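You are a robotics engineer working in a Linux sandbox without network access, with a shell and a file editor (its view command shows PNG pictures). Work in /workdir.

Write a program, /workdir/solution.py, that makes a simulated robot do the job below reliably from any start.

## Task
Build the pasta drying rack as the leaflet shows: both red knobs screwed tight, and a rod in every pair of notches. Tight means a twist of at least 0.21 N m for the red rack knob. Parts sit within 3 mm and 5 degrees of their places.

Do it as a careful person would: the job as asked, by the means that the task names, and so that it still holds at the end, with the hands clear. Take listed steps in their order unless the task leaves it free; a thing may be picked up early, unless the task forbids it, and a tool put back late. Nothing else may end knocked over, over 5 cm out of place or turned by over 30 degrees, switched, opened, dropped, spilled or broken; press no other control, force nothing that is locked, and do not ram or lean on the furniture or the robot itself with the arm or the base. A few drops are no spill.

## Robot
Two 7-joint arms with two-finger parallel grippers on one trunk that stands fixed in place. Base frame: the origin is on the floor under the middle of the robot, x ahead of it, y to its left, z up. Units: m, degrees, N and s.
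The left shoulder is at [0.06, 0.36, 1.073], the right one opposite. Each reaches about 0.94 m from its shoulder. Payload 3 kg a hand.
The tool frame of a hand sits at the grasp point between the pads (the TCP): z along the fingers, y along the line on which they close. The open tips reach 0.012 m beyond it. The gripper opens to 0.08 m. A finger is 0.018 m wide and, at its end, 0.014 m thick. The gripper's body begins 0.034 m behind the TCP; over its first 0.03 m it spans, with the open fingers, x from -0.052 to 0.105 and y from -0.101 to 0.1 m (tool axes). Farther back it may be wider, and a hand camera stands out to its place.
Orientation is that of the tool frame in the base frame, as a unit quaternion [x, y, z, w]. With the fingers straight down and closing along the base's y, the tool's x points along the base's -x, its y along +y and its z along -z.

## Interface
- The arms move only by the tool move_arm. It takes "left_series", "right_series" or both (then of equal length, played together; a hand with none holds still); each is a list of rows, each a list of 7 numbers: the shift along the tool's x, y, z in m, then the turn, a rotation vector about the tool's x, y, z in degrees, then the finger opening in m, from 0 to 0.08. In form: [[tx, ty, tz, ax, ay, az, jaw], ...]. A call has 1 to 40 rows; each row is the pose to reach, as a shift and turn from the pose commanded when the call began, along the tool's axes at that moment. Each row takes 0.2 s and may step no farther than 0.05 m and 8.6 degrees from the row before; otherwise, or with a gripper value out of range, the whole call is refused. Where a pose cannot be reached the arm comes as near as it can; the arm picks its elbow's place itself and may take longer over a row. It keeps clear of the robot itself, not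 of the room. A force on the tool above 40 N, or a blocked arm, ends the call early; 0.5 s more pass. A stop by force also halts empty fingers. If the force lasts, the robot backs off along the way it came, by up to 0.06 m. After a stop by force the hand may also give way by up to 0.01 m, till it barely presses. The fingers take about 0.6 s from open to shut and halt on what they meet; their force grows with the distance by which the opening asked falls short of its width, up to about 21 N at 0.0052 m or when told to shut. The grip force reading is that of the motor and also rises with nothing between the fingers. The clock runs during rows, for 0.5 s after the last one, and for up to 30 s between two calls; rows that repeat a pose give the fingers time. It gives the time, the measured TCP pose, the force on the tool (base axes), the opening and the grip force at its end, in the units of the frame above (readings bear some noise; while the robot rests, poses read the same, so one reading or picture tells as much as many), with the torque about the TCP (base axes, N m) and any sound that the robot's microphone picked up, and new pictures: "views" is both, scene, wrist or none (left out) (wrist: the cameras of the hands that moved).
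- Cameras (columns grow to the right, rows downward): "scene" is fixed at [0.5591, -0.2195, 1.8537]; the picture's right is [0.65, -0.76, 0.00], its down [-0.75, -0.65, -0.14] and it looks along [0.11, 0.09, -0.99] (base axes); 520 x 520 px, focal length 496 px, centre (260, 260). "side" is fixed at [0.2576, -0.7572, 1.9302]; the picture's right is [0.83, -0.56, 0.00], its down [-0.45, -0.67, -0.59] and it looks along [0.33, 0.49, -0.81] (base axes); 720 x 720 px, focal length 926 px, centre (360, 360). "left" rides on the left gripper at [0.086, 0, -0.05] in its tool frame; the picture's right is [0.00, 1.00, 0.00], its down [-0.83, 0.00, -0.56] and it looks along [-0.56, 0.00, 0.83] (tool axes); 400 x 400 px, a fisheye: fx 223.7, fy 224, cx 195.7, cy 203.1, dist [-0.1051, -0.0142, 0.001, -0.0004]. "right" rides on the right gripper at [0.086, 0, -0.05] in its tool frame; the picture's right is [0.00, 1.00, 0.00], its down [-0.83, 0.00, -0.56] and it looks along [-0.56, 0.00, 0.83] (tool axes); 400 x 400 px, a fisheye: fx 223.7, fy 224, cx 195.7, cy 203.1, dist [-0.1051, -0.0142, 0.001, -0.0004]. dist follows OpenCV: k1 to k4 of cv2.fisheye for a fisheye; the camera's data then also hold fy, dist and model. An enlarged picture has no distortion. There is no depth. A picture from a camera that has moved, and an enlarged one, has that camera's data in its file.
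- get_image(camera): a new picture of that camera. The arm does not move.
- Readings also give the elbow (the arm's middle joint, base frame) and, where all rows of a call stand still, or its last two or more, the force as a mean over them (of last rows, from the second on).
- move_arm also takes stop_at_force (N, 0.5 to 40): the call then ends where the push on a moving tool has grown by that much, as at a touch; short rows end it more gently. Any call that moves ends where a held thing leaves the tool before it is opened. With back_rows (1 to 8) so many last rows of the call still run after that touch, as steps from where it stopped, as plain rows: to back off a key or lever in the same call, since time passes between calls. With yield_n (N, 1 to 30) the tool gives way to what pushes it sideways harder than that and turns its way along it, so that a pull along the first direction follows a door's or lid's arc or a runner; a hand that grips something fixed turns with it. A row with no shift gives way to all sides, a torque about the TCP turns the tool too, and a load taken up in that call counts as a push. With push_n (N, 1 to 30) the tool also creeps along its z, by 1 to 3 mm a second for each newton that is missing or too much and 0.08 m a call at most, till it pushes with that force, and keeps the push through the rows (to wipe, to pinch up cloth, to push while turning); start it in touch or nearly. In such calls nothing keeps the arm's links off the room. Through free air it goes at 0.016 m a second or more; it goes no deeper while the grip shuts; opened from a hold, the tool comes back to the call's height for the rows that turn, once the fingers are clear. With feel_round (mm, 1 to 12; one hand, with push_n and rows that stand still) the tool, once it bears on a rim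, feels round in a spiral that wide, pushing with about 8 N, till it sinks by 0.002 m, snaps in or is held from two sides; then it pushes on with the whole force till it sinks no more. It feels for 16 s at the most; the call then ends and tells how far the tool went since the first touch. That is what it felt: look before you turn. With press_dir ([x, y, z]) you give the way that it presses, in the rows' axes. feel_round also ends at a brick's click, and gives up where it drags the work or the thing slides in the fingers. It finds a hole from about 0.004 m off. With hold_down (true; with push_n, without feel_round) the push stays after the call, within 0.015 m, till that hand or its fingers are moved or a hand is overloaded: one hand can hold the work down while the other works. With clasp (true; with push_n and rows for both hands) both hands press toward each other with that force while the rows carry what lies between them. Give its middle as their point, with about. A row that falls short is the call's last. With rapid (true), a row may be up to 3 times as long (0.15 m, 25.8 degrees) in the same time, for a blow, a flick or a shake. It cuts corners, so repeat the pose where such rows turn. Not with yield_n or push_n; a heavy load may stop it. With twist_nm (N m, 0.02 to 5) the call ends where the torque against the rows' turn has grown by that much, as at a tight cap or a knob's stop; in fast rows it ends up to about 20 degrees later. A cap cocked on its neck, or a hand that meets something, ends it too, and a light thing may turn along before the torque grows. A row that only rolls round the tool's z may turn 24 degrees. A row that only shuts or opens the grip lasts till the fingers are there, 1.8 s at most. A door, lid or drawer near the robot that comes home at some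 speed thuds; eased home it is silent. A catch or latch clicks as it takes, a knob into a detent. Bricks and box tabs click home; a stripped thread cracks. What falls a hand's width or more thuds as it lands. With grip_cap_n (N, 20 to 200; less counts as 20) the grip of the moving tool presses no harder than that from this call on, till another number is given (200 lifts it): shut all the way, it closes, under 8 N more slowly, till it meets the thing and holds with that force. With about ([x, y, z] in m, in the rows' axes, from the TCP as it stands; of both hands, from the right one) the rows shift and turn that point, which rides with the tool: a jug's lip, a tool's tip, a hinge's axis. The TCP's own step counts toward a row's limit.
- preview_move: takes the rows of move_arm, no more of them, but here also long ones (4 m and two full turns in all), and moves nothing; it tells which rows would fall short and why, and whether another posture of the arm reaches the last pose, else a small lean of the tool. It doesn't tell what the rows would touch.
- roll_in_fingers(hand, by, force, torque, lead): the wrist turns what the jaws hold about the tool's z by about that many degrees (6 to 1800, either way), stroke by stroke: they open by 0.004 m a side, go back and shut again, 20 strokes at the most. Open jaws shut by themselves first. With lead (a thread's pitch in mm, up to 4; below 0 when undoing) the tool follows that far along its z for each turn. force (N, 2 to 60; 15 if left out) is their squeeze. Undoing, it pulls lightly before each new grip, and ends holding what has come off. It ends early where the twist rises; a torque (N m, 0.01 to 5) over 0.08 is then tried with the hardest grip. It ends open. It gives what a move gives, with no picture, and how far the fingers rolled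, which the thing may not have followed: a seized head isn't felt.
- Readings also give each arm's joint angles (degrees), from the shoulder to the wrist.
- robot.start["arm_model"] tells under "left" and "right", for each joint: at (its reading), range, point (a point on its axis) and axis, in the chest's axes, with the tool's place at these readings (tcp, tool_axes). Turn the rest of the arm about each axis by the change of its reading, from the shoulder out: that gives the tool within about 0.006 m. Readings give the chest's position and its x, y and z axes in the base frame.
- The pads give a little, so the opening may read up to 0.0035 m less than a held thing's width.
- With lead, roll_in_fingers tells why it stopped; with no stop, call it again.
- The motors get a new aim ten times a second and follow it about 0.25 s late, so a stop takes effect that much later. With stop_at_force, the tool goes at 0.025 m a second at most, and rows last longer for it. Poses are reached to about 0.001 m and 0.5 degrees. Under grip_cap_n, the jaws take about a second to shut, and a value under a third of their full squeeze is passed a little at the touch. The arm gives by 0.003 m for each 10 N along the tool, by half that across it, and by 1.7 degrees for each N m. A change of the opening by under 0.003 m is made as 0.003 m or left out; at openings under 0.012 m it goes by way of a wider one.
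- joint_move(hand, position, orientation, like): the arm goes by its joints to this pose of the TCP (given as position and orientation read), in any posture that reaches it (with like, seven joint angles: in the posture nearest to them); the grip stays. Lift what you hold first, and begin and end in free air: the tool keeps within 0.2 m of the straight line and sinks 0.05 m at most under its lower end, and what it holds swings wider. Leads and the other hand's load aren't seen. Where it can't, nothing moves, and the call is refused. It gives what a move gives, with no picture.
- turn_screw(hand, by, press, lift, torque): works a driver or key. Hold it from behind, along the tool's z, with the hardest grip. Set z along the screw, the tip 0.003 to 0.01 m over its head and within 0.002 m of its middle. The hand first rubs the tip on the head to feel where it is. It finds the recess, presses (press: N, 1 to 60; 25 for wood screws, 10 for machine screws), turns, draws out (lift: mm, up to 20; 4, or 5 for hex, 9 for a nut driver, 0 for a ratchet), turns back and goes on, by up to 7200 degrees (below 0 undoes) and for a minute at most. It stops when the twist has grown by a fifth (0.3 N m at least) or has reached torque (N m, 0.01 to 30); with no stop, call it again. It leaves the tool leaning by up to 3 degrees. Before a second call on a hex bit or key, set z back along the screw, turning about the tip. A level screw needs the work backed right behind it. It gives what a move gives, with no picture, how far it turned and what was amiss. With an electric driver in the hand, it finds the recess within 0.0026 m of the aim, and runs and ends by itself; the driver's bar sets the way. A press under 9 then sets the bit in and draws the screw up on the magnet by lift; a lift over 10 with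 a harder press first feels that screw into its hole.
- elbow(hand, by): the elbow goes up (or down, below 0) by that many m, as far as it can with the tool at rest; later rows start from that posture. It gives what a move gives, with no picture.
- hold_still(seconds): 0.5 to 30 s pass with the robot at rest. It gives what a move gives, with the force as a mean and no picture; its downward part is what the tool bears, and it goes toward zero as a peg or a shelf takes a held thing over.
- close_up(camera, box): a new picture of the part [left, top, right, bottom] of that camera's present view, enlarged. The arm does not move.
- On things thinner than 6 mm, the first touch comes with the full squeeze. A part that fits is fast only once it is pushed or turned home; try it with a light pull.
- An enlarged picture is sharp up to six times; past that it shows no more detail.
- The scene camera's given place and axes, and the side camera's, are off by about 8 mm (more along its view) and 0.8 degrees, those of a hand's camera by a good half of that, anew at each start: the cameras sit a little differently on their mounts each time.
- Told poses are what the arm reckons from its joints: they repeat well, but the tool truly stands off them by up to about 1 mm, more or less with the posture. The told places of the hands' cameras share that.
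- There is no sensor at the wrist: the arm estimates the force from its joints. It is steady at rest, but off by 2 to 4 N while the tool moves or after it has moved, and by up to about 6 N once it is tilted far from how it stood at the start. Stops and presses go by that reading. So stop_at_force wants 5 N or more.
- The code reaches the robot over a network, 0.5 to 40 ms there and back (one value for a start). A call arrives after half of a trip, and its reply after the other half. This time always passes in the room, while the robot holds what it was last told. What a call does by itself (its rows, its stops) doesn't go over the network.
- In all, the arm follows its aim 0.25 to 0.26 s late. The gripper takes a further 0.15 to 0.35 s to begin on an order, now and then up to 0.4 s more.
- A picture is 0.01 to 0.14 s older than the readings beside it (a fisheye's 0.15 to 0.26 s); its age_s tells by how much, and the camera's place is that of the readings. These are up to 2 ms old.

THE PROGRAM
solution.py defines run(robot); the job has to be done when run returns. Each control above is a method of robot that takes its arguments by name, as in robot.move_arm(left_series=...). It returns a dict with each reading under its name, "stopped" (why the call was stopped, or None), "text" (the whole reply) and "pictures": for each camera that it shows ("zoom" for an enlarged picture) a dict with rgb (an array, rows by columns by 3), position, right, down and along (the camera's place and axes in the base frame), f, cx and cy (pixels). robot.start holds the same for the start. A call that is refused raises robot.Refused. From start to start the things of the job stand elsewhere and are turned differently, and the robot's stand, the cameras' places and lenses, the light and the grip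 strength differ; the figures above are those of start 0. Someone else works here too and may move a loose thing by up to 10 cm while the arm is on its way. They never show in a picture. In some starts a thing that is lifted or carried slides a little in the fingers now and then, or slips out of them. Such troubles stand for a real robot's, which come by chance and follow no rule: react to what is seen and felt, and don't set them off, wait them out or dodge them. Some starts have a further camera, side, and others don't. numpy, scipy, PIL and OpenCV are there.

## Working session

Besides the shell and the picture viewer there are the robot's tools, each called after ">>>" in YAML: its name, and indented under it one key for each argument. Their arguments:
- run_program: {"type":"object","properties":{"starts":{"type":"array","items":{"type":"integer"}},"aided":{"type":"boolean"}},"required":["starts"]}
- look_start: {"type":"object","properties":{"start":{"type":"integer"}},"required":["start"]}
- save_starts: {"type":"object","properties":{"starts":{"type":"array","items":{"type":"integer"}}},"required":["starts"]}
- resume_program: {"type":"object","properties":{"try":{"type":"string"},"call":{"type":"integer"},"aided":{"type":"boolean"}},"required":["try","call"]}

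Start 0 reads:
clock: 0.0
left_position: [0.6358, 0.1705, 1.0586]
left_orientation: [0.0, 1.0, 0.0, 0.0]
left_contact_force: [0.0, 0.0, 0.0]
left_torque: [0.0, 0.0, 0.0]
left_finger_gap: 0.08
left_grasp_force: 0.0
left_joint angles: [11.9, 10.6, 6.8, 106.8, -1.4, 62.7, 19.1]
left_elbow: [0.1941, 0.322, 1.3681]
right_position: [0.4454, -0.2725, 1.0633]
right_orientation: [0.0, 1.0, 0.0, 0.0]
right_contact_force: [0.0, 0.0, 0.0]
right_torque: [0.0, 0.0, 0.0]
right_finger_gap: 0.08
right_grasp_force: 0.0
right_joint angles: [6.4, -26.5, 6.0, 146.6, 3.1, 59.7, 10.2]
right_elbow: [-0.008, -0.3589, 1.392]
chest position: [-0.0, 0.0, 1.073]
chest axes: [[1.0, 0.0, 0.0], [0.0, 1.0, 0.0], [0.0, 0.0, 1.0]]
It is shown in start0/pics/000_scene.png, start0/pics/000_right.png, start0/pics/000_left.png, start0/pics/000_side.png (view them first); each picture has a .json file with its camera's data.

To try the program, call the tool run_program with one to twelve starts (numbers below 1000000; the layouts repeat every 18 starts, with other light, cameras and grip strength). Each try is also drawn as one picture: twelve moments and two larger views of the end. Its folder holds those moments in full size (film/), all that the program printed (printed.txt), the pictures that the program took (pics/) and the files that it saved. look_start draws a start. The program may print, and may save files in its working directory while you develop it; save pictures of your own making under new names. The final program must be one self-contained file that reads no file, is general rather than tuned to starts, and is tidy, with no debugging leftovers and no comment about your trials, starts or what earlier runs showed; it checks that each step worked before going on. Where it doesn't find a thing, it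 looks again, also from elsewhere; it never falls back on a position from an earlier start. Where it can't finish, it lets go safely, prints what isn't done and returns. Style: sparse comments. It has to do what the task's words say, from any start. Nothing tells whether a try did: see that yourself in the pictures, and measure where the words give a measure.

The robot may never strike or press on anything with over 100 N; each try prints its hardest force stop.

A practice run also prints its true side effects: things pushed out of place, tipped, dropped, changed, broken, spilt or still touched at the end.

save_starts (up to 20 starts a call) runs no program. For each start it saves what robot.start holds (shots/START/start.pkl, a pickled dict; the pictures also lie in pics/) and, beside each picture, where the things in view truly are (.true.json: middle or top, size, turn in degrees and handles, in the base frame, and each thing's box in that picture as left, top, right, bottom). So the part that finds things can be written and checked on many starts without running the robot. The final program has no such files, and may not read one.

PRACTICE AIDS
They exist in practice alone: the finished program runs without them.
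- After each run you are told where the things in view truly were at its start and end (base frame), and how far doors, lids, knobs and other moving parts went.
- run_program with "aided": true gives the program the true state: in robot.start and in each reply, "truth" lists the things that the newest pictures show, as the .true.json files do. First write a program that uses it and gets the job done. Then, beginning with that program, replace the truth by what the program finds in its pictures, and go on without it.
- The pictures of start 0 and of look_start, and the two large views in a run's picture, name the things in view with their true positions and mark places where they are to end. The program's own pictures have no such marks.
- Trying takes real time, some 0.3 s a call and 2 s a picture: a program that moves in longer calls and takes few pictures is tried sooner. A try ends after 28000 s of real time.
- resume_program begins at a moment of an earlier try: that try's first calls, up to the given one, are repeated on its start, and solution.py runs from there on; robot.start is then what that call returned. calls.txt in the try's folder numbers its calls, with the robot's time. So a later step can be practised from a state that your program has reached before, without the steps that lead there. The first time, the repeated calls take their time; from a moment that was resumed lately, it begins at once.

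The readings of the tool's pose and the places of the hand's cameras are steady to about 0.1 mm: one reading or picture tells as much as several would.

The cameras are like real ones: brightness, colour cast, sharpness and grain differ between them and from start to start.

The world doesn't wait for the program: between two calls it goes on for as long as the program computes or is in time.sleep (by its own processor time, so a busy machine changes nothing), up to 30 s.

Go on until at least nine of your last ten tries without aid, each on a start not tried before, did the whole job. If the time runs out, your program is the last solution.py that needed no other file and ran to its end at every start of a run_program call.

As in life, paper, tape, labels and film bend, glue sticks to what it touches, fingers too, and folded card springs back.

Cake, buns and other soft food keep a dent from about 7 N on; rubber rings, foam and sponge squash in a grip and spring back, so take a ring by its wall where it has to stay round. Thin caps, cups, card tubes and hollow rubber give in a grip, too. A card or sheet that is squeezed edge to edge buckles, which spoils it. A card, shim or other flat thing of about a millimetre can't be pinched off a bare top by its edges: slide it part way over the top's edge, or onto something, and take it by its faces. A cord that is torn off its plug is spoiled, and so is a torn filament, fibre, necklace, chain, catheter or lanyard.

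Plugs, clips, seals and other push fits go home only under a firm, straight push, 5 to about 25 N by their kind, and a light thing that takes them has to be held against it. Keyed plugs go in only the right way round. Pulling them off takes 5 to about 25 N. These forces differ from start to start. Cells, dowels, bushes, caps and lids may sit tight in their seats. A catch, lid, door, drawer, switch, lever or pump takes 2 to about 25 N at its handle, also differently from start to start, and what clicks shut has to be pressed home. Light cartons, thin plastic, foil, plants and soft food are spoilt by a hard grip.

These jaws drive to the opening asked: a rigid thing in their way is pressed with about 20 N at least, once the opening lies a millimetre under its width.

```bash
cd /workdir; ls -laR . | head -50; for f in start0/pics/*.json; do echo $f; cat $f; echo; done; nproc; free -g; python3 -c "import numpy, scipy, cv2, PIL; print(numpy.__version__, scipy.__version__, cv2.__version__, PIL.__version__)"; python3 --version
```

```text
.:
total 16
drwxr-xr-x  4 agent agent 4096 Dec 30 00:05 .
drwxr-xr-x 22 root  root  4096 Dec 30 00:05 ..
drwxr-xr-x  2 agent agent 4096 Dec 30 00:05 pics
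drwxr-xr-x  3 agent agent 4096 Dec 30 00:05 start0

./pics:
total 8
drwxr-xr-x 2 agent agent 4096 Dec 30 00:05 .
drwxr-xr-x 4 agent agent 4096 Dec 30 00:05 ..

./start0:
total 12
drwxr-xr-x 3 agent agent 4096 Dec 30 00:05 .
drwxr-xr-x 4 agent agent 4096 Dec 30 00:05 ..
drwxr-xr-x 2 agent agent 4096 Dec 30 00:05 pics

./start0/pics:
total 1664
drwxr-xr-x 2 agent agent   4096 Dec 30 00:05 .
drwxr-xr-x 3 agent agent   4096 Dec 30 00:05 ..
-rw-r--r-- 1 agent agent    270 Jan  1  1970 000_left.json
-rw-r--r-- 1 agent agent 269874 Jan  1  1970 000_left.png
-rw-r--r-- 1 agent agent    274 Jan  1  1970 000_right.json
-rw-r--r-- 1 agent agent 234794 Jan  1  1970 000_right.png
-rw-r--r-- 1 agent agent    199 Jan  1  1970 000_scene.json
-rw-r--r-- 1 agent agent 428976 Jan  1  1970 000_scene.png
-rw-r--r-- 1 agent agent    199 Jan  1  1970 000_side.json
-rw-r--r-- 1 agent agent 741162 Jan  1  1970 000_side.png
start0/pics/000_left.json
{"position": [0.5497, 0.1718, 1.1092], "right": [0.0005, 1.0, -0.0008], "down": [0.8272, 0.0, 0.5619], "along": [0.5619, -0.0009, -0.8272], "f": 223.7, "cx": 195.7, "cy": 203.1, "fy": 224.0, "dist": [-0.1051, -0.0142, 0.001, -0.0004], "model": "fisheye", "age_s": 0.175}
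start0/pics/000_right.json
{"position": [0.3586, -0.2724, 1.1129], "right": [0.0002, 1.0, -0.0006], "down": [0.8269, 0.0002, 0.5623], "along": [0.5623, -0.0007, -0.8269], "f": 223.7, "cx": 195.7, "cy": 203.1, "fy": 224.0, "dist": [-0.1051, -0.0142, 0.001, -0.0004], "model": "fisheye", "age_s": 0.253}
start0/pics/000_scene.json
{"position": [0.5591, -0.2195, 1.8537], "right": [0.6536, -0.7568, 0.0], "down": [-0.7489, -0.6468, -0.1442], "along": [0.1091, 0.0943, -0.9895], "f": 496.5, "cx": 260.0, "cy": 260.0, "age_s": 0.037}
start0/pics/000_side.json
{"position": [0.2576, -0.7572, 1.9302], "right": [0.8272, -0.5619, 0.0], "down": [-0.4545, -0.6692, -0.5879], "along": [0.3303, 0.4863, -0.8089], "f": 925.8, "cx": 360.0, "cy": 360.0, "age_s": 0.036}
2
               total        used        free      shared  buff/cache   available
Mem:               3           0           3           0           0           3
Swap:              0           0           0
2.3.5 1.16.1 4.12.0 12.3.0
Python 3.13.15
```

View /workdir/start0/pics/000_scene.png

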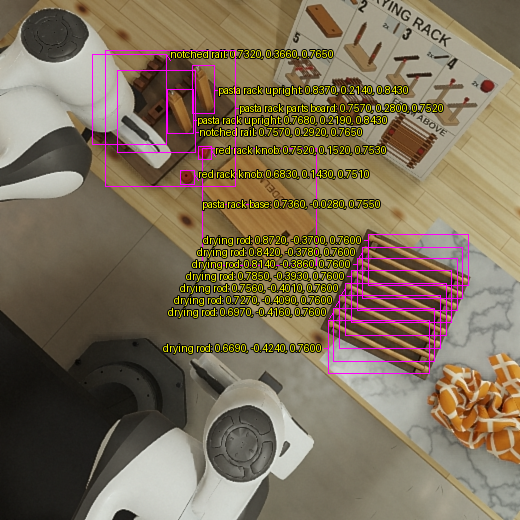

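View /workdir/start0/pics/000_side.png

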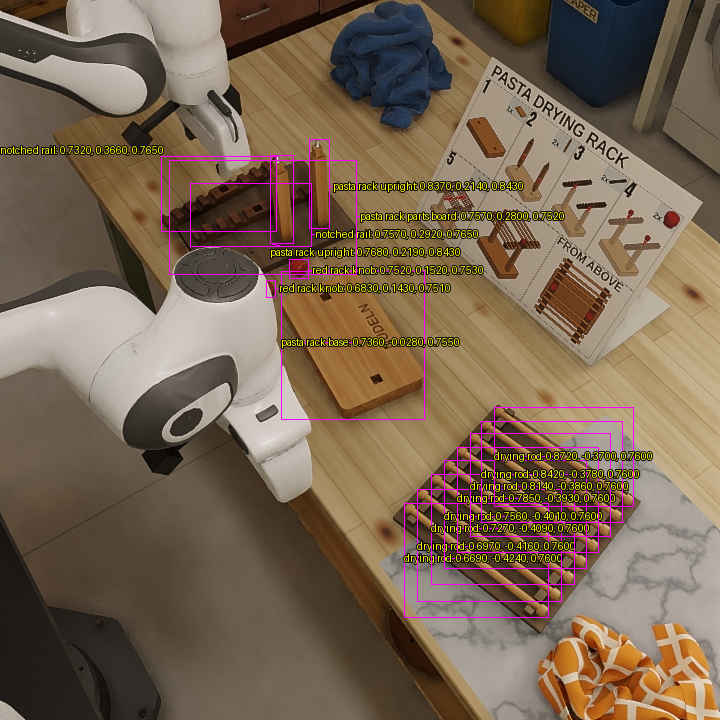

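View /workdir/start0/pics/000_left.png

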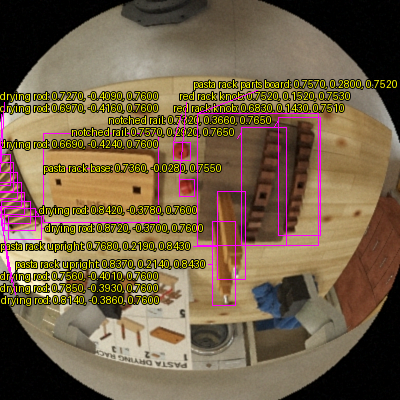

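View /workdir/start0/pics/000_right.png

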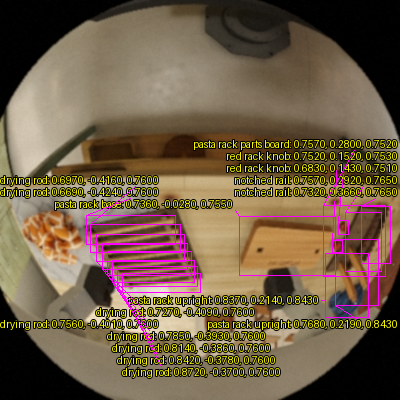

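>>> save_starts:
  starts: [0,1,2,3,4,5,6,7,8,9,10,11,12,13,14,15,16,17]

```text
shots/0: start.pkl, pics/000_scene.true.json, pics/000_right.true.json, pics/000_left.true.json, pics/000_side.true.json
shots/1: start.pkl, pics/000_scene.true.json, pics/000_right.true.json, pics/000_left.true.json, pics/000_side.true.json
shots/2: start.pkl, pics/000_scene.true.json, pics/000_right.true.json, pics/000_left.true.json, pics/000_side.true.json
shots/3: start.pkl, pics/000_scene.true.json, pics/000_right.true.json, pics/000_left.true.json, pics/000_side.true.json
shots/4: start.pkl, pics/000_scene.true.json, pics/000_right.true.json, pics/000_left.true.json, pics/000_side.true.json
shots/5: start.pkl, pics/000_scene.true.json, pics/000_right.true.json, pics/000_left.true.json, pics/000_side.true.json
shots/6: start.pkl, pics/000_scene.true.json, pics/000_right.true.json, pics/000_left.true.json, pics/000_side.true.json
shots/7: start.pkl, pics/000_scene.true.json, pics/000_right.true.json, pics/000_left.true.json, pics/000_side.true.json
shots/8: start.pkl, pics/000_scene.true.json, pics/000_right.true.json, pics/000_left.true.json, pics/000_side.true.json
shots/9: start.pkl, pics/000_scene.true.json, pics/000_right.true.json, pics/000_left.true.json, pics/000_side.true.json
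shots/10: start.pkl, pics/000_scene.true.json, pics/000_right.true.json, pics/000_left.true.json, pics/000_side.true.json
shots/11: start.pkl, pics/000_scene.true.json, pics/000_right.true.json, pics/000_left.true.json, pics/000_side.true.json
shots/12: start.pkl, pics/000_scene.true.json, pics/000_right.true.json, pics/000_left.true.json, pics/000_side.true.json
shots/13: start.pkl, pics/000_scene.true.json, pics/000_right.true.json, pics/000_left.true.json, pics/000_side.true.json
shots/14: start.pkl, pics/000_scene.true.json, pics/000_right.true.json, pics/000_left.true.json, pics/000_side.true.json
shots/15: start.pkl, pics/000_scene.true.json, pics/000_right.true.json, pics/000_left.true.json, pics/000_side.true.json
shots/16: start.pkl, pics/000_scene.true.json, pics/000_right.true.json, pics/000_left.true.json, pics/000_side.true.json
shots/17: start.pkl, pics/000_scene.true.json, pics/000_right.true.json, pics/000_left.true.json, pics/000_side.true.json
```

```bash
cd /workdir; ls -R shots/0; cat shots/0/pics/000_side.true.json; echo; python3 -c "
import pickle
s=pickle.load(open('shots/0/start.pkl','rb'))
for k,v in s.items():
    if k=='pictures':
        for c,p in v.items(): print(c,{a:(b if a!='rgb' else b.shape) for a,b in p.items()})
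    else: print(k,v)
"
```

```text
shots/0:
pics
start.pkl

shots/0/pics:
000_left.json
000_left.png
000_left.true.json
000_right.json
000_right.png
000_right.true.json
000_scene.json
000_scene.png
000_scene.true.json
000_side.json
000_side.png
000_side.true.json
{"time_s": 0.0, "things": [{"name": "pasta rack base", "centre": [0.736, -0.028, 0.755], "size": [0.24, 0.14, 0.03], "yaw": 82.0, "tilt": 0, "foot_top_z": [0.74, 0.77], "box": [281, 271, 424, 419]}, {"name": "pasta rack upright", "centre": [0.837, 0.214, 0.843], "size": [0.022, 0.022, 0.199], "yaw": -94.0, "tilt": 0, "foot_top_z": [0.744, 0.943], "box": [309, 139, 329, 228]}, {"name": "notched rail", "centre": [0.732, 0.366, 0.765], "size": [0.026, 0.244, 0.018], "yaw": 94.0, "tilt": 0, "foot_top_z": [0.756, 0.774], "box": [161, 156, 276, 231]}, {"name": "pasta rack upright", "centre": [0.768, 0.219, 0.843], "size": [0.022, 0.022, 0.199], "yaw": -94.0, "tilt": 0, "foot_top_z": [0.744, 0.943], "box": [270, 155, 293, 243]}, {"name": "notched rail", "centre": [0.757, 0.292, 0.765], "size": [0.026, 0.244, 0.018], "yaw": -94.0, "tilt": 0, "foot_top_z": [0.756, 0.774], "box": [190, 183, 311, 246]}, {"name": "drying rod", "centre": [0.669, -0.424, 0.76], "size": [0.015, 0.015, 0.233], "yaw": -165.0, "tilt": 90, "foot_top_z": [0.751, 0.768], "box": [404, 503, 548, 617]}, {"name": "drying rod", "centre": [0.697, -0.416, 0.76], "size": [0.015, 0.015, 0.233], "yaw": 15.0, "tilt": 90, "foot_top_z": [0.751, 0.768], "box": [417, 489, 561, 601]}, {"name": "drying rod", "centre": [0.727, -0.409, 0.76], "size": [0.015, 0.015, 0.233], "yaw": -165.0, "tilt": 90, "foot_top_z": [0.751, 0.768], "box": [431, 474, 574, 584]}, {"name": "drying rod", "centre": [0.756, -0.401, 0.76], "size": [0.015, 0.015, 0.233], "yaw": -165.0, "tilt":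 90, "foot_top_z": [0.751, 0.768], "box": [444, 460, 586, 568]}, {"name": "drying rod", "centre": [0.785, -0.393, 0.76], "size": [0.015, 0.015, 0.233], "yaw": -165.0, "tilt": 90, "foot_top_z": [0.751, 0.768], "box": [457, 447, 598, 552]}, {"name": "drying rod", "centre": [0.814, -0.386, 0.76], "size": [0.015, 0.015, 0.233], "yaw": -165.0, "tilt": 90, "foot_top_z": [0.751, 0.768], "box": [470, 433, 610, 536]}, {"name": "drying rod", "centre": [0.842, -0.378, 0.76], "size": [0.015, 0.015, 0.233], "yaw": 15.0, "tilt": 90, "foot_top_z": [0.751, 0.768], "box": [481, 421, 622, 522]}, {"name": "drying rod", "centre": [0.872, -0.37, 0.76], "size": [0.015, 0.015, 0.233], "yaw": -165.0, "tilt": 90, "foot_top_z": [0.751, 0.768], "box": [494, 407, 633, 506]}, {"name": "red rack knob", "centre": [0.683, 0.143, 0.751], "size": [0.029, 0.029, 0.022], "yaw": 153.0, "tilt": 180, "foot_top_z": [0.74, 0.762], "box": [266, 280, 275, 297]}, {"name": "red rack knob", "centre": [0.752, 0.152, 0.753], "size": [0.029, 0.029, 0.022], "yaw": -162.0, "tilt": 90, "foot_top_z": [0.734, 0.772], "box": [289, 259, 308, 278]}, {"name": "pasta rack parts board", "centre": [0.757, 0.28, 0.752], "size": [0.2, 0.27, 0.024], "yaw": -94.0, "tilt": 0, "foot_top_z": [0.74, 0.764], "box": [169, 160, 356, 274]}]}
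stopped None
text clock: 0.0
left_position: [0.6358, 0.1705, 1.0586]
left_orientation: [0.0, 1.0, 0.0, 0.0]
left_contact_force: [0.0, 0.0, 0.0]
left_torque: [0.0, 0.0, 0.0]
left_finger_gap: 0.08
left_grasp_force: 0.0
left_joint angles: [11.9, 10.6, 6.8, 106.8, -1.4, 62.7, 19.1]
left_elbow: [0.1941, 0.322, 1.3681]
right_position: [0.4454, -0.2725, 1.0633]
right_orientation: [0.0, 1.0, 0.0, 0.0]
right_contact_force: [0.0, 0.0, 0.0]
right_torque: [0.0, 0.0, 0.0]
right_finger_gap: 0.08
right_grasp_force: 0.0
right_joint angles: [6.4, -26.5, 6.0, 146.6, 3.1, 59.7, 10.2]
right_elbow: [-0.008, -0.3589, 1.392]
chest position: [-0.0, 0.0, 1.073]
chest axes: [[1.0, 0.0, 0.0], [0.0, 1.0, 0.0], [0.0, 0.0, 1.0]]
clock 0.0
left_position [0.6358, 0.1705, 1.0586]
left_orientation [0.0, 1.0, 0.0, 0.0]
left_contact_force [0.0, 0.0, 0.0]
left_torque [0.0, 0.0, 0.0]
left_finger_gap 0.08
left_grasp_force 0.0
left_joint angles [11.9, 10.6, 6.8, 106.8, -1.4, 62.7, 19.1]
left_elbow [0.1941, 0.322, 1.3681]
right_position [0.4454, -0.2725, 1.0633]
right_orientation [0.0, 1.0, 0.0, 0.0]
right_contact_force [0.0, 0.0, 0.0]
right_torque [0.0, 0.0, 0.0]
right_finger_gap 0.08
right_grasp_force 0.0
right_joint angles [6.4, -26.5, 6.0, 146.6, 3.1, 59.7, 10.2]
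right_elbow [-0.008, -0.3589, 1.392]
chest position [-0.0, 0.0, 1.073]
chest axes [[1.0, 0.0, 0.0], [0.0, 1.0, 0.0], [0.0, 0.0, 1.0]]
scene {'position': array([ 0.5591, -0.2195,  1.8537]), 'right': array([ 0.6536, -0.7568,  0.    ]), 'down': array([-0.7489, -0.6468, -0.1442]), 'along': array([ 0.1091,  0.0943, -0.9895]), 'f': 496.5, 'cx': 260.0, 'cy': 260.0, 'age_s': 0.037, 'rgb': (520, 520, 3)}
right {'position': array([ 0.3586, -0.2724,  1.1129]), 'right': array([ 2.e-04,  1.e+00, -6.e-04]), 'down': array([8.269e-01, 2.000e-04, 5.623e-01]), 'along': array([ 5.623e-01, -7.000e-04, -8.269e-01]), 'f': 223.7, 'cx': 195.7, 'cy': 203.1, 'fy': 224.0, 'dist': array([-0.1051, -0.0142,  0.001 , -0.0004]), 'model': 'fisheye', 'age_s': 0.253, 'rgb': (400, 400, 3)}
left {'position': array([0.5497, 0.1718, 1.1092]), 'right': array([ 5.e-04,  1.e+00, -8.e-04]), 'down': array([0.8272, 0.    , 0.5619]), 'along': array([ 0.5619, -0.0009, -0.8272]), 'f': 223.7, 'cx': 195.7, 'cy': 203.1, 'fy': 224.0, 'dist': array([-0.1051, -0.0142,  0.001 , -0.0004]), 'model': 'fisheye', 'age_s': 0.175, 'rgb': (400, 400, 3)}
side {'position': array([ 0.2576, -0.7572,  1.9302]), 'right': array([ 0.8272, -0.5619,  0.    ]), 'down': array([-0.4545, -0.6692, -0.5879]), 'along': array([ 0.3303,  0.4863, -0.8089]), 'f': 925.8, 'cx': 360.0, 'cy': 360.0, 'age_s': 0.036, 'rgb': (720, 720, 3)}
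arm_model {'left': {'at': [11.86, 10.63, 6.77, 106.76, -1.4, 62.67, 19.14], 'range': [[-164.0, 164.0], [-99.0, 99.0], [-164.0, 164.0], [6.0, 174.0], [-164.0, 164.0], [-33.0, 179.0], [-209.0, 119.0]], 'point': [[0.06, 0.36, 0.0], [0.06, 0.36, 0.0], [0.1171, 0.348, 0.3106], [0.1939, 0.3219, 0.2955], [0.5526, 0.1994, 0.1925], [0.5526, 0.1994, 0.1925], [0.6357, 0.1705, 0.0856]], 'axis': [[0.0, 0.0, -1.0], [0.2056, 0.9786, 0.0], [-0.1806, 0.0379, -0.9828], [0.3175, 0.948, -0.0218], [-0.8393, 0.2916, 0.4588], [0.3282, 0.9446, -0.0001], [-0.0003, 0.0002, 1.0]], 'slides': [False, False, False, False, False, False, False], 'tcp': [0.6358, 0.1705, -0.0144], 'tool_axes': [[-1.0, 0.0002, -0.0003], [0.0002, 1.0, -0.0002], [0.0003, -0.0002, -1.0]]}, 'right': {'at': [6.44, -26.47, 6.0, 146.62, 3.08, 59.71, 10.24], 'range': [[-164.0, 164.0], [-99.0, 99.0], [-164.0, 164.0], [6.0, 174.0], [-164.0, 164.0], [-33.0, 179.0], [-209.0, 119.0]], 'point': [[0.06, -0.36, 0.0], [0.06, -0.36, 0.0], [-0.08, -0.3758, 0.2829], [-0.0079, -0.359, 0.3194], [0.3585, -0.2882, 0.1972], [0.3585, -0.2882, 0.1972], [0.4452, -0.2725, 0.0903]], 'axis': [[0.0, 0.0, 1.0], [-0.1121, 0.9937, 0.0], [-0.4429, -0.05, 0.8952], [-0.2045, 0.9778, -0.0466], [0.8501, 0.1538, -0.5036], [-0.1781, 0.984, -0.0001], [0.0009, 0.0001, -1.0]], 'slides': [False, False, False, False, False, False, False], 'tcp': [0.4453, -0.2725, -0.0097], 'tool_axes': [[-1.0, -0.0003, -0.0009], [-0.0003, 1.0, 0.0001], [0.0009, 0.0001, -1.0]]}}
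```

```bash
cd /workdir; mkdir -p tmp; python3 -c "
import pickle,json,glob
import numpy as np
from PIL import Image
for i in range(18):
    s=pickle.load(open(f'shots/{i}/start.pkl','rb'))
    things={}
    for f in glob.glob(f'shots/{i}/pics/*.true.json'):
        for t in json.load(open(f))['things']:
            things[(t['name'],tuple(t['centre']))]=t
    print('=====',i,list(s['pictures']), s['left_position'], s['right_position'], s['chest position'])
    p=s['pictures']['scene']; print('scene',p['position'],p['along'],p['f'],p['rgb'].shape)
    for k in sorted(things):
        t=things[k]
        print('  ',t['name'],t['centre'],t['size'],t['yaw'],t['tilt'],t['foot_top_z'], {a:b for a,b in t.items() if a not in ('name','centre','size','yaw','tilt','foot_top_z','box')})
" > tmp/all.txt; grep -v 'drying rod' tmp/all.txt | head -120
```

```text
===== 0 ['scene', 'right', 'left', 'side'] [0.6358, 0.1705, 1.0586] [0.4454, -0.2725, 1.0633] [-0.0, 0.0, 1.073]
scene [ 0.5591 -0.2195  1.8537] [ 0.1091  0.0943 -0.9895] 496.5 (520, 520, 3)
   notched rail [0.732, 0.366, 0.765] [0.026, 0.244, 0.018] 94.0 0 [0.756, 0.774] {}
   notched rail [0.757, 0.292, 0.765] [0.026, 0.244, 0.018] -94.0 0 [0.756, 0.774] {}
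   pasta rack base [0.736, -0.028, 0.755] [0.24, 0.14, 0.03] 82.0 0 [0.74, 0.77] {}
   pasta rack parts board [0.757, 0.28, 0.752] [0.2, 0.27, 0.024] -94.0 0 [0.74, 0.764] {}
   pasta rack upright [0.768, 0.219, 0.843] [0.022, 0.022, 0.199] -94.0 0 [0.744, 0.943] {}
   pasta rack upright [0.837, 0.214, 0.843] [0.022, 0.022, 0.199] -94.0 0 [0.744, 0.943] {}
   red rack knob [0.683, 0.143, 0.751] [0.029, 0.029, 0.022] 153.0 180 [0.74, 0.762] {}
   red rack knob [0.752, 0.152, 0.753] [0.029, 0.029, 0.022] -162.0 90 [0.734, 0.772] {}
===== 1 ['scene', 'right', 'left', 'side'] [0.6324, 0.2949, 1.0895] [0.5539, -0.2631, 1.0616] [0.0002, -0.0001, 1.0729]
scene [ 0.5614 -0.0862  1.8402] [ 0.2188  0.1233 -0.9679] 585.3 (520, 520, 3)
   notched rail [0.789, 0.441, 0.765] [0.026, 0.244, 0.018] -110.0 0 [0.756, 0.774] {}
   notched rail [0.809, 0.495, 0.765] [0.026, 0.244, 0.018] -110.0 0 [0.756, 0.774] {}
   pasta rack base [0.749, 0.098, 0.755] [0.24, 0.14, 0.03] 105.0 0 [0.74, 0.77] {}
   pasta rack upright [0.779, 0.368, 0.843] [0.022, 0.022, 0.199] -110.0 0 [0.744, 0.943] {}
   pasta rack upright [0.845, 0.344, 0.843] [0.022, 0.022, 0.199] -110.0 0 [0.744, 0.943] {}
   red rack knob [0.671, 0.324, 0.751] [0.029, 0.029, 0.022] 94.0 180 [0.74, 0.762] {}
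   red rack knob [0.744, 0.314, 0.753] [0.029, 0.029, 0.022] -23.0 90 [0.734, 0.772] {}
   rod board [0.77, -0.219, 0.752] [0.25, 0.25, 0.024] -100.0 0 [0.74, 0.764] {}
===== 2 ['scene', 'right', 'left', 'side'] [0.4989, 0.2043, 1.0043] [0.5926, -0.293, 1.0364] [0.0, 0.0001, 1.073]
scene [ 0.6106 -0.1236  1.8484] [ 0.1358  0.112  -0.9844] 527.0 (520, 520, 3)
   notched rail [0.705, 0.337, 0.765] [0.026, 0.244, 0.018] -91.0 0 [0.756, 0.774] {}
   notched rail [0.705, 0.395, 0.765] [0.026, 0.244, 0.018] -91.0 0 [0.756, 0.774] {}
   pasta rack base [0.79, 0.103, 0.755] [0.24, 0.14, 0.03] -3.0 0 [0.74, 0.77] {}
   pasta rack upright [0.719, 0.265, 0.843] [0.022, 0.022, 0.199] -91.0 0 [0.744, 0.943] {}
   pasta rack upright [0.789, 0.264, 0.843] [0.022, 0.022, 0.199] -91.0 0 [0.744, 0.943] {}
   red rack knob [0.626, 0.293, 0.767] [0.029, 0.029, 0.022] -125.0 0 [0.756, 0.778] {}
   red rack knob [0.644, 0.183, 0.751] [0.029, 0.029, 0.022] -28.0 180 [0.74, 0.762] {}
   rod board [0.765, -0.326, 0.752] [0.25, 0.25, 0.024] -92.0 0 [0.74, 0.764] {}
===== 3 ['scene', 'right', 'left', 'side'] [0.5557, 0.2887, 1.0143] [0.5278, -0.1993, 1.0124] [0.0001, 0.0001, 1.0731]
scene [ 0.5841 -0.1739  1.784 ] [ 0.1771  0.247  -0.9527] 476.7 (520, 520, 3)
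   notched rail [0.697, 0.48, 0.765] [0.026, 0.244, 0.018] -102.0 0 [0.756, 0.774] {}
   notched rail [0.739, 0.546, 0.765] [0.026, 0.244, 0.018] 90.0 0 [0.756, 0.774] {}
   pasta rack base [0.801, 0.142, 0.755] [0.24, 0.14, 0.03] -42.0 0 [0.74, 0.77] {}
   pasta rack upright [0.742, 0.398, 0.843] [0.022, 0.022, 0.199] -102.0 0 [0.744, 0.943] {}
   pasta rack upright [0.81, 0.384, 0.843] [0.022, 0.022, 0.199] -102.0 0 [0.744, 0.943] {}
   red rack knob [0.695, 0.33, 0.751] [0.029, 0.029, 0.022] -32.0 180 [0.74, 0.762] {}
   red rack knob [0.698, 0.432, 0.767] [0.029, 0.029, 0.022] 65.0 0 [0.756, 0.778] {}
   rod board [0.769, -0.183, 0.752] [0.25, 0.25, 0.024] -98.0 0 [0.74, 0.764] {}
===== 4 ['scene', 'right', 'left', 'side'] [0.5892, 0.2418, 1.0345] [0.5134, -0.2408, 1.0427] [0.0001, 0.0001, 1.0729]
scene [ 0.5714 -0.2369  1.8332] [ 0.2053  0.2076 -0.9564] 552.3 (520, 520, 3)
   notched rail [0.697, 0.433, 0.765] [0.026, 0.244, 0.018] -91.0 0 [0.756, 0.774] {}
   notched rail [0.748, 0.386, 0.765] [0.026, 0.244, 0.018] -88.0 0 [0.756, 0.774] {}
   pasta rack base [0.789, 0.089, 0.755] [0.24, 0.14, 0.03] -95.0 0 [0.74, 0.77] {}
   pasta rack parts board [0.748, 0.374, 0.752] [0.2, 0.27, 0.024] -88.0 0 [0.74, 0.764] {}
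   pasta rack upright [0.765, 0.314, 0.843] [0.022, 0.022, 0.199] -88.0 0 [0.744, 0.943] {}
   pasta rack upright [0.835, 0.317, 0.843] [0.022, 0.022, 0.199] -88.0 0 [0.744, 0.943] {}
   red rack knob [0.625, 0.292, 0.767] [0.029, 0.029, 0.022] 98.0 0 [0.756, 0.778] {}
   red rack knob [0.682, 0.276, 0.767] [0.029, 0.029, 0.022] 27.0 0 [0.756, 0.778] {}
===== 5 ['scene', 'right', 'left', 'side'] [0.6623, 0.2064, 0.9987] [0.4428, -0.2676, 1.0612] [0.0, -0.0001, 1.0729]
scene [0.5624 0.1951 1.8537] [ 0.1286 -0.1338 -0.9826] 495.2 (520, 520, 3)
   notched rail [0.737, 0.263, 0.753] [0.026, 0.244, 0.018] -101.0 90 [0.74, 0.766] {}
   notched rail [0.795, 0.447, 0.765] [0.026, 0.244, 0.018] -99.0 0 [0.756, 0.774] {}
   pasta rack base [0.726, 0.048, 0.755] [0.24, 0.14, 0.03] -99.0 0 [0.74, 0.77] {}
   pasta rack parts board [0.783, 0.378, 0.752] [0.2, 0.27, 0.024] -99.0 0 [0.74, 0.764] {}
   pasta rack upright [0.788, 0.316, 0.843] [0.022, 0.022, 0.199] -99.0 0 [0.744, 0.943] {}
   pasta rack upright [0.857, 0.305, 0.843] [0.022, 0.022, 0.199] -99.0 0 [0.744, 0.943] {}
   red rack knob [0.605, 0.363, 0.751] [0.029, 0.029, 0.022] -57.0 180 [0.74, 0.762] {}
   red rack knob [0.693, 0.344, 0.767] [0.029, 0.029, 0.022] -122.0 0 [0.756, 0.778] {}
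===== 6 ['scene', 'right', 'left', 'side'] [0.5744, 0.1885, 1.0359] [0.6356, -0.2304, 1.0075] [-0.0, 0.0001, 1.073]
scene [0.6081 0.2103 1.841 ] [ 0.0724 -0.1389 -0.9877] 452.4 (520, 520, 3)
   notched rail [0.705, 0.453, 0.765] [0.026, 0.244, 0.018] 93.0 0 [0.756, 0.774] {}
   notched rail [0.768, 0.503, 0.765] [0.026, 0.244, 0.018] -90.0 0 [0.756, 0.774] {}
   pasta rack base [0.734, 0.121, 0.755] [0.24, 0.14, 0.03] -137.0 0 [0.74, 0.77] {}
   pasta rack upright [0.784, 0.373, 0.843] [0.022, 0.022, 0.199] -90.0 0 [0.744, 0.943] {}
   pasta rack upright [0.854, 0.374, 0.843] [0.022, 0.022, 0.199] -90.0 0 [0.744, 0.943] {}
   red rack knob [0.664, 0.373, 0.767] [0.029, 0.029, 0.022] -90.0 0 [0.756, 0.778] {}
   red rack knob [0.677, 0.292, 0.751] [0.029, 0.029, 0.022] -148.0 180 [0.74, 0.762] {}
   rod board [0.77, -0.243, 0.752] [0.25, 0.25, 0.024] -91.0 0 [0.74, 0.764] {}
===== 7 ['scene', 'right', 'left', 'side'] [0.5995, 0.1863, 1.0066] [0.4603, -0.2328, 1.0786] [-0.0, -0.0001, 1.073]
scene [ 0.5967 -0.1673  1.8698] [ 0.1551  0.1525 -0.9761] 530.1 (520, 520, 3)
   notched rail [0.684, 0.401, 0.765] [0.026, 0.244, 0.018] 79.0 0 [0.756, 0.774] {}
   notched rail [0.85, 0.508, 0.753] [0.026, 0.244, 0.018] -79.0 90 [0.74, 0.766] {}
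   pasta rack base [0.738, 0.11, 0.755] [0.24, 0.14, 0.03] -164.0 0 [0.74, 0.77] {}
   pasta rack parts board [0.77, 0.38, 0.752] [0.2, 0.27, 0.024] -90.0 0 [0.74, 0.764] {}
   pasta rack upright [0.785, 0.32, 0.843] [0.022, 0.022, 0.199] -90.0 0 [0.744, 0.943] {}
   pasta rack upright [0.855, 0.32, 0.843] [0.022, 0.022, 0.199] -90.0 0 [0.744, 0.943] {}
   red rack knob [0.667, 0.294, 0.767] [0.029, 0.029, 0.022] 78.0 0 [0.756, 0.778] {}
   red rack knob [0.776, 0.242, 0.751] [0.029, 0.029, 0.022] 157.0 180 [0.74, 0.762] {}
===== 8 ['scene', 'right', 'left', 'side'] [0.5183, 0.1586, 1.0068] [0.5078, -0.2585, 1.1029] [0.0001, 0.0, 1.0728]
scene [0.4458 0.2535 1.7979] [ 0.2051 -0.2468 -0.9471] 505.1 (520, 520, 3)
   notched rail [0.69, 0.445, 0.749] [0.026, 0.244, 0.018] 95.0 0 [0.74, 0.758] {}
   notched rail [0.773, 0.332, 0.765] [0.026, 0.244, 0.018] -88.0 0 [0.756, 0.774] {}
   pasta rack base [0.766, -0.006, 0.755] [0.24, 0.14, 0.03] -146.0 0 [0.74, 0.77] {}
   pasta rack parts board [0.773, 0.32, 0.752] [0.2, 0.27, 0.024] -88.0 0 [0.74, 0.764] {}
   pasta rack upright [0.79, 0.261, 0.843] [0.022, 0.022, 0.199] -88.0 0 [0.744, 0.943] {}
   pasta rack upright [0.86, 0.263, 0.843] [0.022, 0.022, 0.199] -88.0 0 [0.744, 0.943] {}
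   red rack knob [0.654, 0.235, 0.767] [0.029, 0.029, 0.022] 18.0 0 [0.756, 0.778] {}
   red rack knob [0.715, 0.184, 0.753] [0.029, 0.029, 0.022] 139.0 90 [0.734, 0.772] {}
===== 9 ['scene', 'right', 'left', 'side'] [0.6016, 0.1671, 1.0503] [0.4995, -0.302, 1.037] [0.0001, 0.0, 1.0731]
scene [0.7419 0.1466 1.9097] [ 0.0132 -0.0812 -0.9966] 456.1 (520, 520, 3)
   notched rail [0.638, 0.423, 0.765] [0.026, 0.244, 0.018] 9.0 0 [0.756, 0.774] {}
   notched rail [0.822, 0.434, 0.749] [0.026, 0.244, 0.018] -98.0 0 [0.74, 0.758] {}
   pasta rack base [0.781, -0.001, 0.755] [0.24, 0.14, 0.03] 48.0 0 [0.74, 0.77] {}
   pasta rack parts board [0.738, 0.32, 0.752] [0.2, 0.27, 0.024] -95.0 0 [0.74, 0.764] {}
   pasta rack upright [0.748, 0.259, 0.843] [0.022, 0.022, 0.199] -95.0 0 [0.744, 0.943] {}
   pasta rack upright [0.818, 0.253, 0.843] [0.022, 0.022, 0.199] -95.0 0 [0.744, 0.943] {}
   red rack knob [0.644, 0.192, 0.751] [0.029, 0.029, 0.022] 10.0 180 [0.74, 0.762] {}
   red rack knob [0.7, 0.254, 0.767] [0.029, 0.029, 0.022] 32.0 0 [0.756, 0.778] {}
===== 10 ['scene', 'right', 'left', 'side'] [0.5379, 0.1137, 1.0757] [0.2988, -0.7055, 1.0044] [0.0001, -0.0001, 1.0728]
scene [ 0.3286 -0.3213  1.9862] [ 0.3448  0.1597 -0.925 ] 665.3 (520, 520, 3)
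   notched rail [0.751, 0.294, 0.765] [0.026, 0.244, 0.018] -90.0 0 [0.756, 0.774] {}
   notched rail [0.835, 0.37, 0.765] [0.026, 0.244, 0.018] 73.0 0 [0.756, 0.774] {}
   pasta rack base [0.781, -0.066, 0.755] [0.24, 0.14, 0.03] 138.0 0 [0.74, 0.77] {}
   pasta rack parts board [0.751, 0.282, 0.752] [0.2, 0.27, 0.024] -90.0 0 [0.74, 0.764] {}
   pasta rack upright [0.766, 0.222, 0.843] [0.022, 0.022, 0.199] -90.0 0 [0.744, 0.943] {}
   pasta rack upright [0.836, 0.222, 0.843] [0.022, 0.022, 0.199] -90.0 0 [0.744, 0.943] {}
   red rack knob [0.701, 0.221, 0.767] [0.029, 0.029, 0.022] -90.0 0 [0.756, 0.778] {}
   red rack knob [0.785, 0.142, 0.751] [0.029, 0.029, 0.022] 62.0 180 [0.74, 0.762] {}
===== 11 ['scene', 'right', 'left', 'side'] [0.6508, 0.2171, 1.0924] [0.6074, -0.2053, 1.0721] [-0.0, 0.0002, 1.0729]
scene [0.7029 0.4373 1.8011] [ 0.072  -0.2906 -0.9541] 478.3 (520, 520, 3)
   notched rail [0.77, 0.442, 0.765] [0.026, 0.244, 0.018] -90.0 0 [0.756, 0.774] {}
   notched rail [0.77, 0.5, 0.765] [0.026, 0.244, 0.018] -90.0 0 [0.756, 0.774] {}
   pasta rack base [0.783, 0.102, 0.755] [0.24, 0.14, 0.03] 27.0 0 [0.74, 0.77] {}
   pasta rack upright [0.785, 0.37, 0.843] [0.022, 0.022, 0.199] -90.0 0 [0.744, 0.943] {}
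   pasta rack upright [0.855, 0.37, 0.843] [0.022, 0.022, 0.199] -90.0 0 [0.744, 0.943] {}
   red rack knob [0.637, 0.38, 0.767] [0.029, 0.029, 0.022] 78.0 0 [0.756, 0.778] {}
   red rack knob [0.72, 0.37, 0.767] [0.029, 0.029, 0.022] -90.0 0 [0.756, 0.778] {}
   rod board [0.767, -0.225, 0.752] [0.25, 0.25, 0.024] -91.0 0 [0.74, 0.764] {}
```

```bash
cd /workdir; python3 -c "
import pickle
import numpy as np
from PIL import Image
for part in range(2):
  W=Image.new('RGB',(520*3,520*3))
  for j in range(9):
    i=part*9+j
    s=pickle.load(open(f'shots/{i}/start.pkl','rb'))
    W.paste(Image.fromarray(s['pictures']['scene']['rgb']).resize((520,520)),(520*(j%3),520*(j//3)))
  W.save(f'tmp/scenes{part}.png')
"
```

```text
(no output)
```

```bash
cd /workdir; grep -v 'drying rod' tmp/all.txt | tail -n +121; grep -c 'drying rod' tmp/all.txt; grep -E '=====|drying rod' tmp/all.txt | awk '/=====/{if(n)print n; n=0; printf "%s ", $2} /drying/{n++} END{print n}'
```

```text
===== 12 ['scene', 'right', 'left', 'side'] [0.5589, 0.1229, 1.0712] [0.5377, -0.2835, 1.0524] [0.0, -0.0001, 1.0731]
scene [0.4497 0.2892 2.1673] [ 0.2017 -0.1605 -0.9662] 625.4 (520, 520, 3)
   notched rail [0.765, 0.486, 0.764] [0.026, 0.244, 0.018] 73.0 18 [0.74, 0.787] {}
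   notched rail [0.786, 0.391, 0.765] [0.026, 0.244, 0.018] -93.0 0 [0.756, 0.774] {}
   pasta rack base [0.756, 0.021, 0.755] [0.24, 0.14, 0.03] -110.0 0 [0.74, 0.77] {}
   pasta rack upright [0.785, 0.32, 0.843] [0.022, 0.022, 0.199] -90.0 0 [0.744, 0.943] {}
   pasta rack upright [0.855, 0.32, 0.843] [0.022, 0.022, 0.199] -90.0 0 [0.744, 0.943] {}
   red rack knob [0.599, 0.311, 0.751] [0.029, 0.029, 0.022] -18.0 180 [0.74, 0.762] {}
   red rack knob [0.726, 0.241, 0.751] [0.029, 0.029, 0.022] 106.0 180 [0.74, 0.762] {}
   rod board [0.77, -0.27, 0.752] [0.25, 0.25, 0.024] -90.0 0 [0.74, 0.764] {}
===== 13 ['scene', 'right', 'left', 'side'] [0.6172, 0.2877, 1.0352] [0.6133, -0.2663, 1.0895] [-0.0, -0.0001, 1.073]
scene [0.51   0.3927 1.8186] [ 0.1867 -0.2973 -0.9364] 488.6 (520, 520, 3)
   notched rail [0.77, 0.442, 0.765] [0.026, 0.244, 0.018] -90.0 0 [0.756, 0.774] {}
   notched rail [0.797, 0.514, 0.765] [0.026, 0.244, 0.018] 76.0 0 [0.756, 0.774] {}
   pasta rack base [0.785, 0.088, 0.755] [0.24, 0.14, 0.03] -30.0 0 [0.74, 0.77] {}
   pasta rack parts board [0.77, 0.43, 0.752] [0.2, 0.27, 0.024] -90.0 0 [0.74, 0.764] {}
   pasta rack upright [0.785, 0.37, 0.843] [0.022, 0.022, 0.199] -90.0 0 [0.744, 0.943] {}
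   pasta rack upright [0.855, 0.37, 0.843] [0.022, 0.022, 0.199] -90.0 0 [0.744, 0.943] {}
   red rack knob [0.622, 0.323, 0.751] [0.029, 0.029, 0.022] -113.0 0 [0.74, 0.762] {}
   red rack knob [0.821, 0.288, 0.751] [0.029, 0.029, 0.022] 164.0 180 [0.74, 0.762] {}
===== 14 ['scene', 'right', 'left', 'side'] [0.4807, 0.0646, 1.036] [0.5161, -0.3904, 1.0948] [-0.0001, 0.0001, 1.0731]
scene [ 0.469  -0.2058  1.8163] [ 0.2972  0.1344 -0.9453] 540.5 (520, 520, 3)
   notched rail [0.734, 0.292, 0.765] [0.026, 0.244, 0.018] -89.0 0 [0.756, 0.774] {}
   notched rail [0.753, 0.37, 0.765] [0.026, 0.244, 0.018] -99.0 0 [0.756, 0.774] {}
   pasta rack base [0.783, -0.031, 0.755] [0.24, 0.14, 0.03] 157.0 0 [0.74, 0.77] {}
   pasta rack upright [0.75, 0.22, 0.843] [0.022, 0.022, 0.199] -89.0 0 [0.744, 0.943] {}
   pasta rack upright [0.82, 0.222, 0.843] [0.022, 0.022, 0.199] -89.0 0 [0.744, 0.943] {}
   red rack knob [0.63, 0.217, 0.767] [0.029, 0.029, 0.022] -89.0 0 [0.756, 0.778] {}
   red rack knob [0.685, 0.219, 0.767] [0.029, 0.029, 0.022] -89.0 0 [0.756, 0.778] {}
   rod board [0.769, -0.368, 0.752] [0.25, 0.25, 0.024] -89.0 0 [0.74, 0.764] {}
===== 15 ['scene', 'right', 'left', 'side'] [0.4927, 0.2033, 1.0687] [0.4981, -0.3099, 1.0086] [-0.0, 0.0003, 1.0731]
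scene [ 0.4803 -0.2195  1.8104] [ 0.281   0.2007 -0.9385] 566.1 (520, 520, 3)
   notched rail [0.775, 0.397, 0.765] [0.026, 0.244, 0.018] -95.0 0 [0.756, 0.774] {}
   notched rail [0.78, 0.455, 0.765] [0.026, 0.244, 0.018] -95.0 0 [0.756, 0.774] {}
   pasta rack base [0.806, 0.081, 0.755] [0.24, 0.14, 0.03] 140.0 0 [0.74, 0.77] {}
   pasta rack upright [0.784, 0.324, 0.843] [0.022, 0.022, 0.199] -95.0 0 [0.744, 0.943] {}
   pasta rack upright [0.854, 0.318, 0.843] [0.022, 0.022, 0.199] -95.0 0 [0.744, 0.943] {}
   red rack knob [0.658, 0.363, 0.767] [0.029, 0.029, 0.022] 74.0 0 [0.756, 0.778] {}
   red rack knob [0.781, 0.266, 0.753] [0.029, 0.029, 0.022] -138.0 90 [0.734, 0.772] {}
   rod board [0.767, -0.301, 0.752] [0.25, 0.25, 0.024] -96.0 0 [0.74, 0.764] {}
===== 16 ['scene', 'right', 'left', 'side'] [0.6292, 0.257, 1.0474] [0.5203, -0.3102, 1.108] [-0.0001, -0.0002, 1.0729]
scene [ 0.458  -0.2348  2.176 ] [ 0.2185  0.1646 -0.9619] 714.3 (520, 520, 3)
   notched rail [0.76, 0.442, 0.765] [0.026, 0.244, 0.018] -88.0 0 [0.756, 0.774] {}
   notched rail [0.761, 0.384, 0.765] [0.026, 0.244, 0.018] -88.0 0 [0.756, 0.774] {}
   pasta rack base [0.705, 0.031, 0.755] [0.24, 0.14, 0.03] -35.0 0 [0.74, 0.77] {}
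   pasta rack parts board [0.762, 0.372, 0.752] [0.2, 0.27, 0.024] -88.0 0 [0.74, 0.764] {}
   pasta rack upright [0.779, 0.312, 0.843] [0.022, 0.022, 0.199] -88.0 0 [0.744, 0.943] {}
   pasta rack upright [0.849, 0.314, 0.843] [0.022, 0.022, 0.199] -88.0 0 [0.744, 0.943] {}
   red rack knob [0.675, 0.212, 0.753] [0.029, 0.029, 0.022] 50.0 90 [0.734, 0.772] {}
   red rack knob [0.829, 0.235, 0.751] [0.029, 0.029, 0.022] -156.0 180 [0.74, 0.762] {}
===== 17 ['scene', 'right', 'left', 'side'] [0.5154, 0.1689, 1.0679] [0.5207, -0.2062, 1.071] [0.0002, 0.0002, 1.073]
scene [0.5734 0.1779 1.8317] [ 0.1013 -0.1162 -0.988 ] 456.9 (520, 520, 3)
   notched rail [0.664, 0.375, 0.765] [0.026, 0.244, 0.018] 90.0 0 [0.756, 0.774] {}
   notched rail [0.811, 0.436, 0.765] [0.026, 0.244, 0.018] 87.0 0 [0.756, 0.774] {}
   pasta rack base [0.734, 0.119, 0.755] [0.24, 0.14, 0.03] -8.0 0 [0.74, 0.77] {}
   pasta rack upright [0.75, 0.317, 0.843] [0.022, 0.022, 0.199] -93.0 0 [0.744, 0.943] {}
   pasta rack upright [0.82, 0.314, 0.843] [0.022, 0.022, 0.199] -93.0 0 [0.744, 0.943] {}
   red rack knob [0.633, 0.298, 0.767] [0.029, 0.029, 0.022] 62.0 0 [0.756, 0.778] {}
   red rack knob [0.697, 0.297, 0.767] [0.029, 0.029, 0.022] -26.0 0 [0.756, 0.778] {}
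   rod board [0.768, -0.277, 0.752] [0.25, 0.25, 0.024] -89.0 0 [0.74, 0.764] {}
144
0 8
1 8
2 8
3 8
4 8
5 8
6 8
7 8
8 8
9 8
10 8
11 8
12 8
13 8
14 8
15 8
16 8
17 8
```

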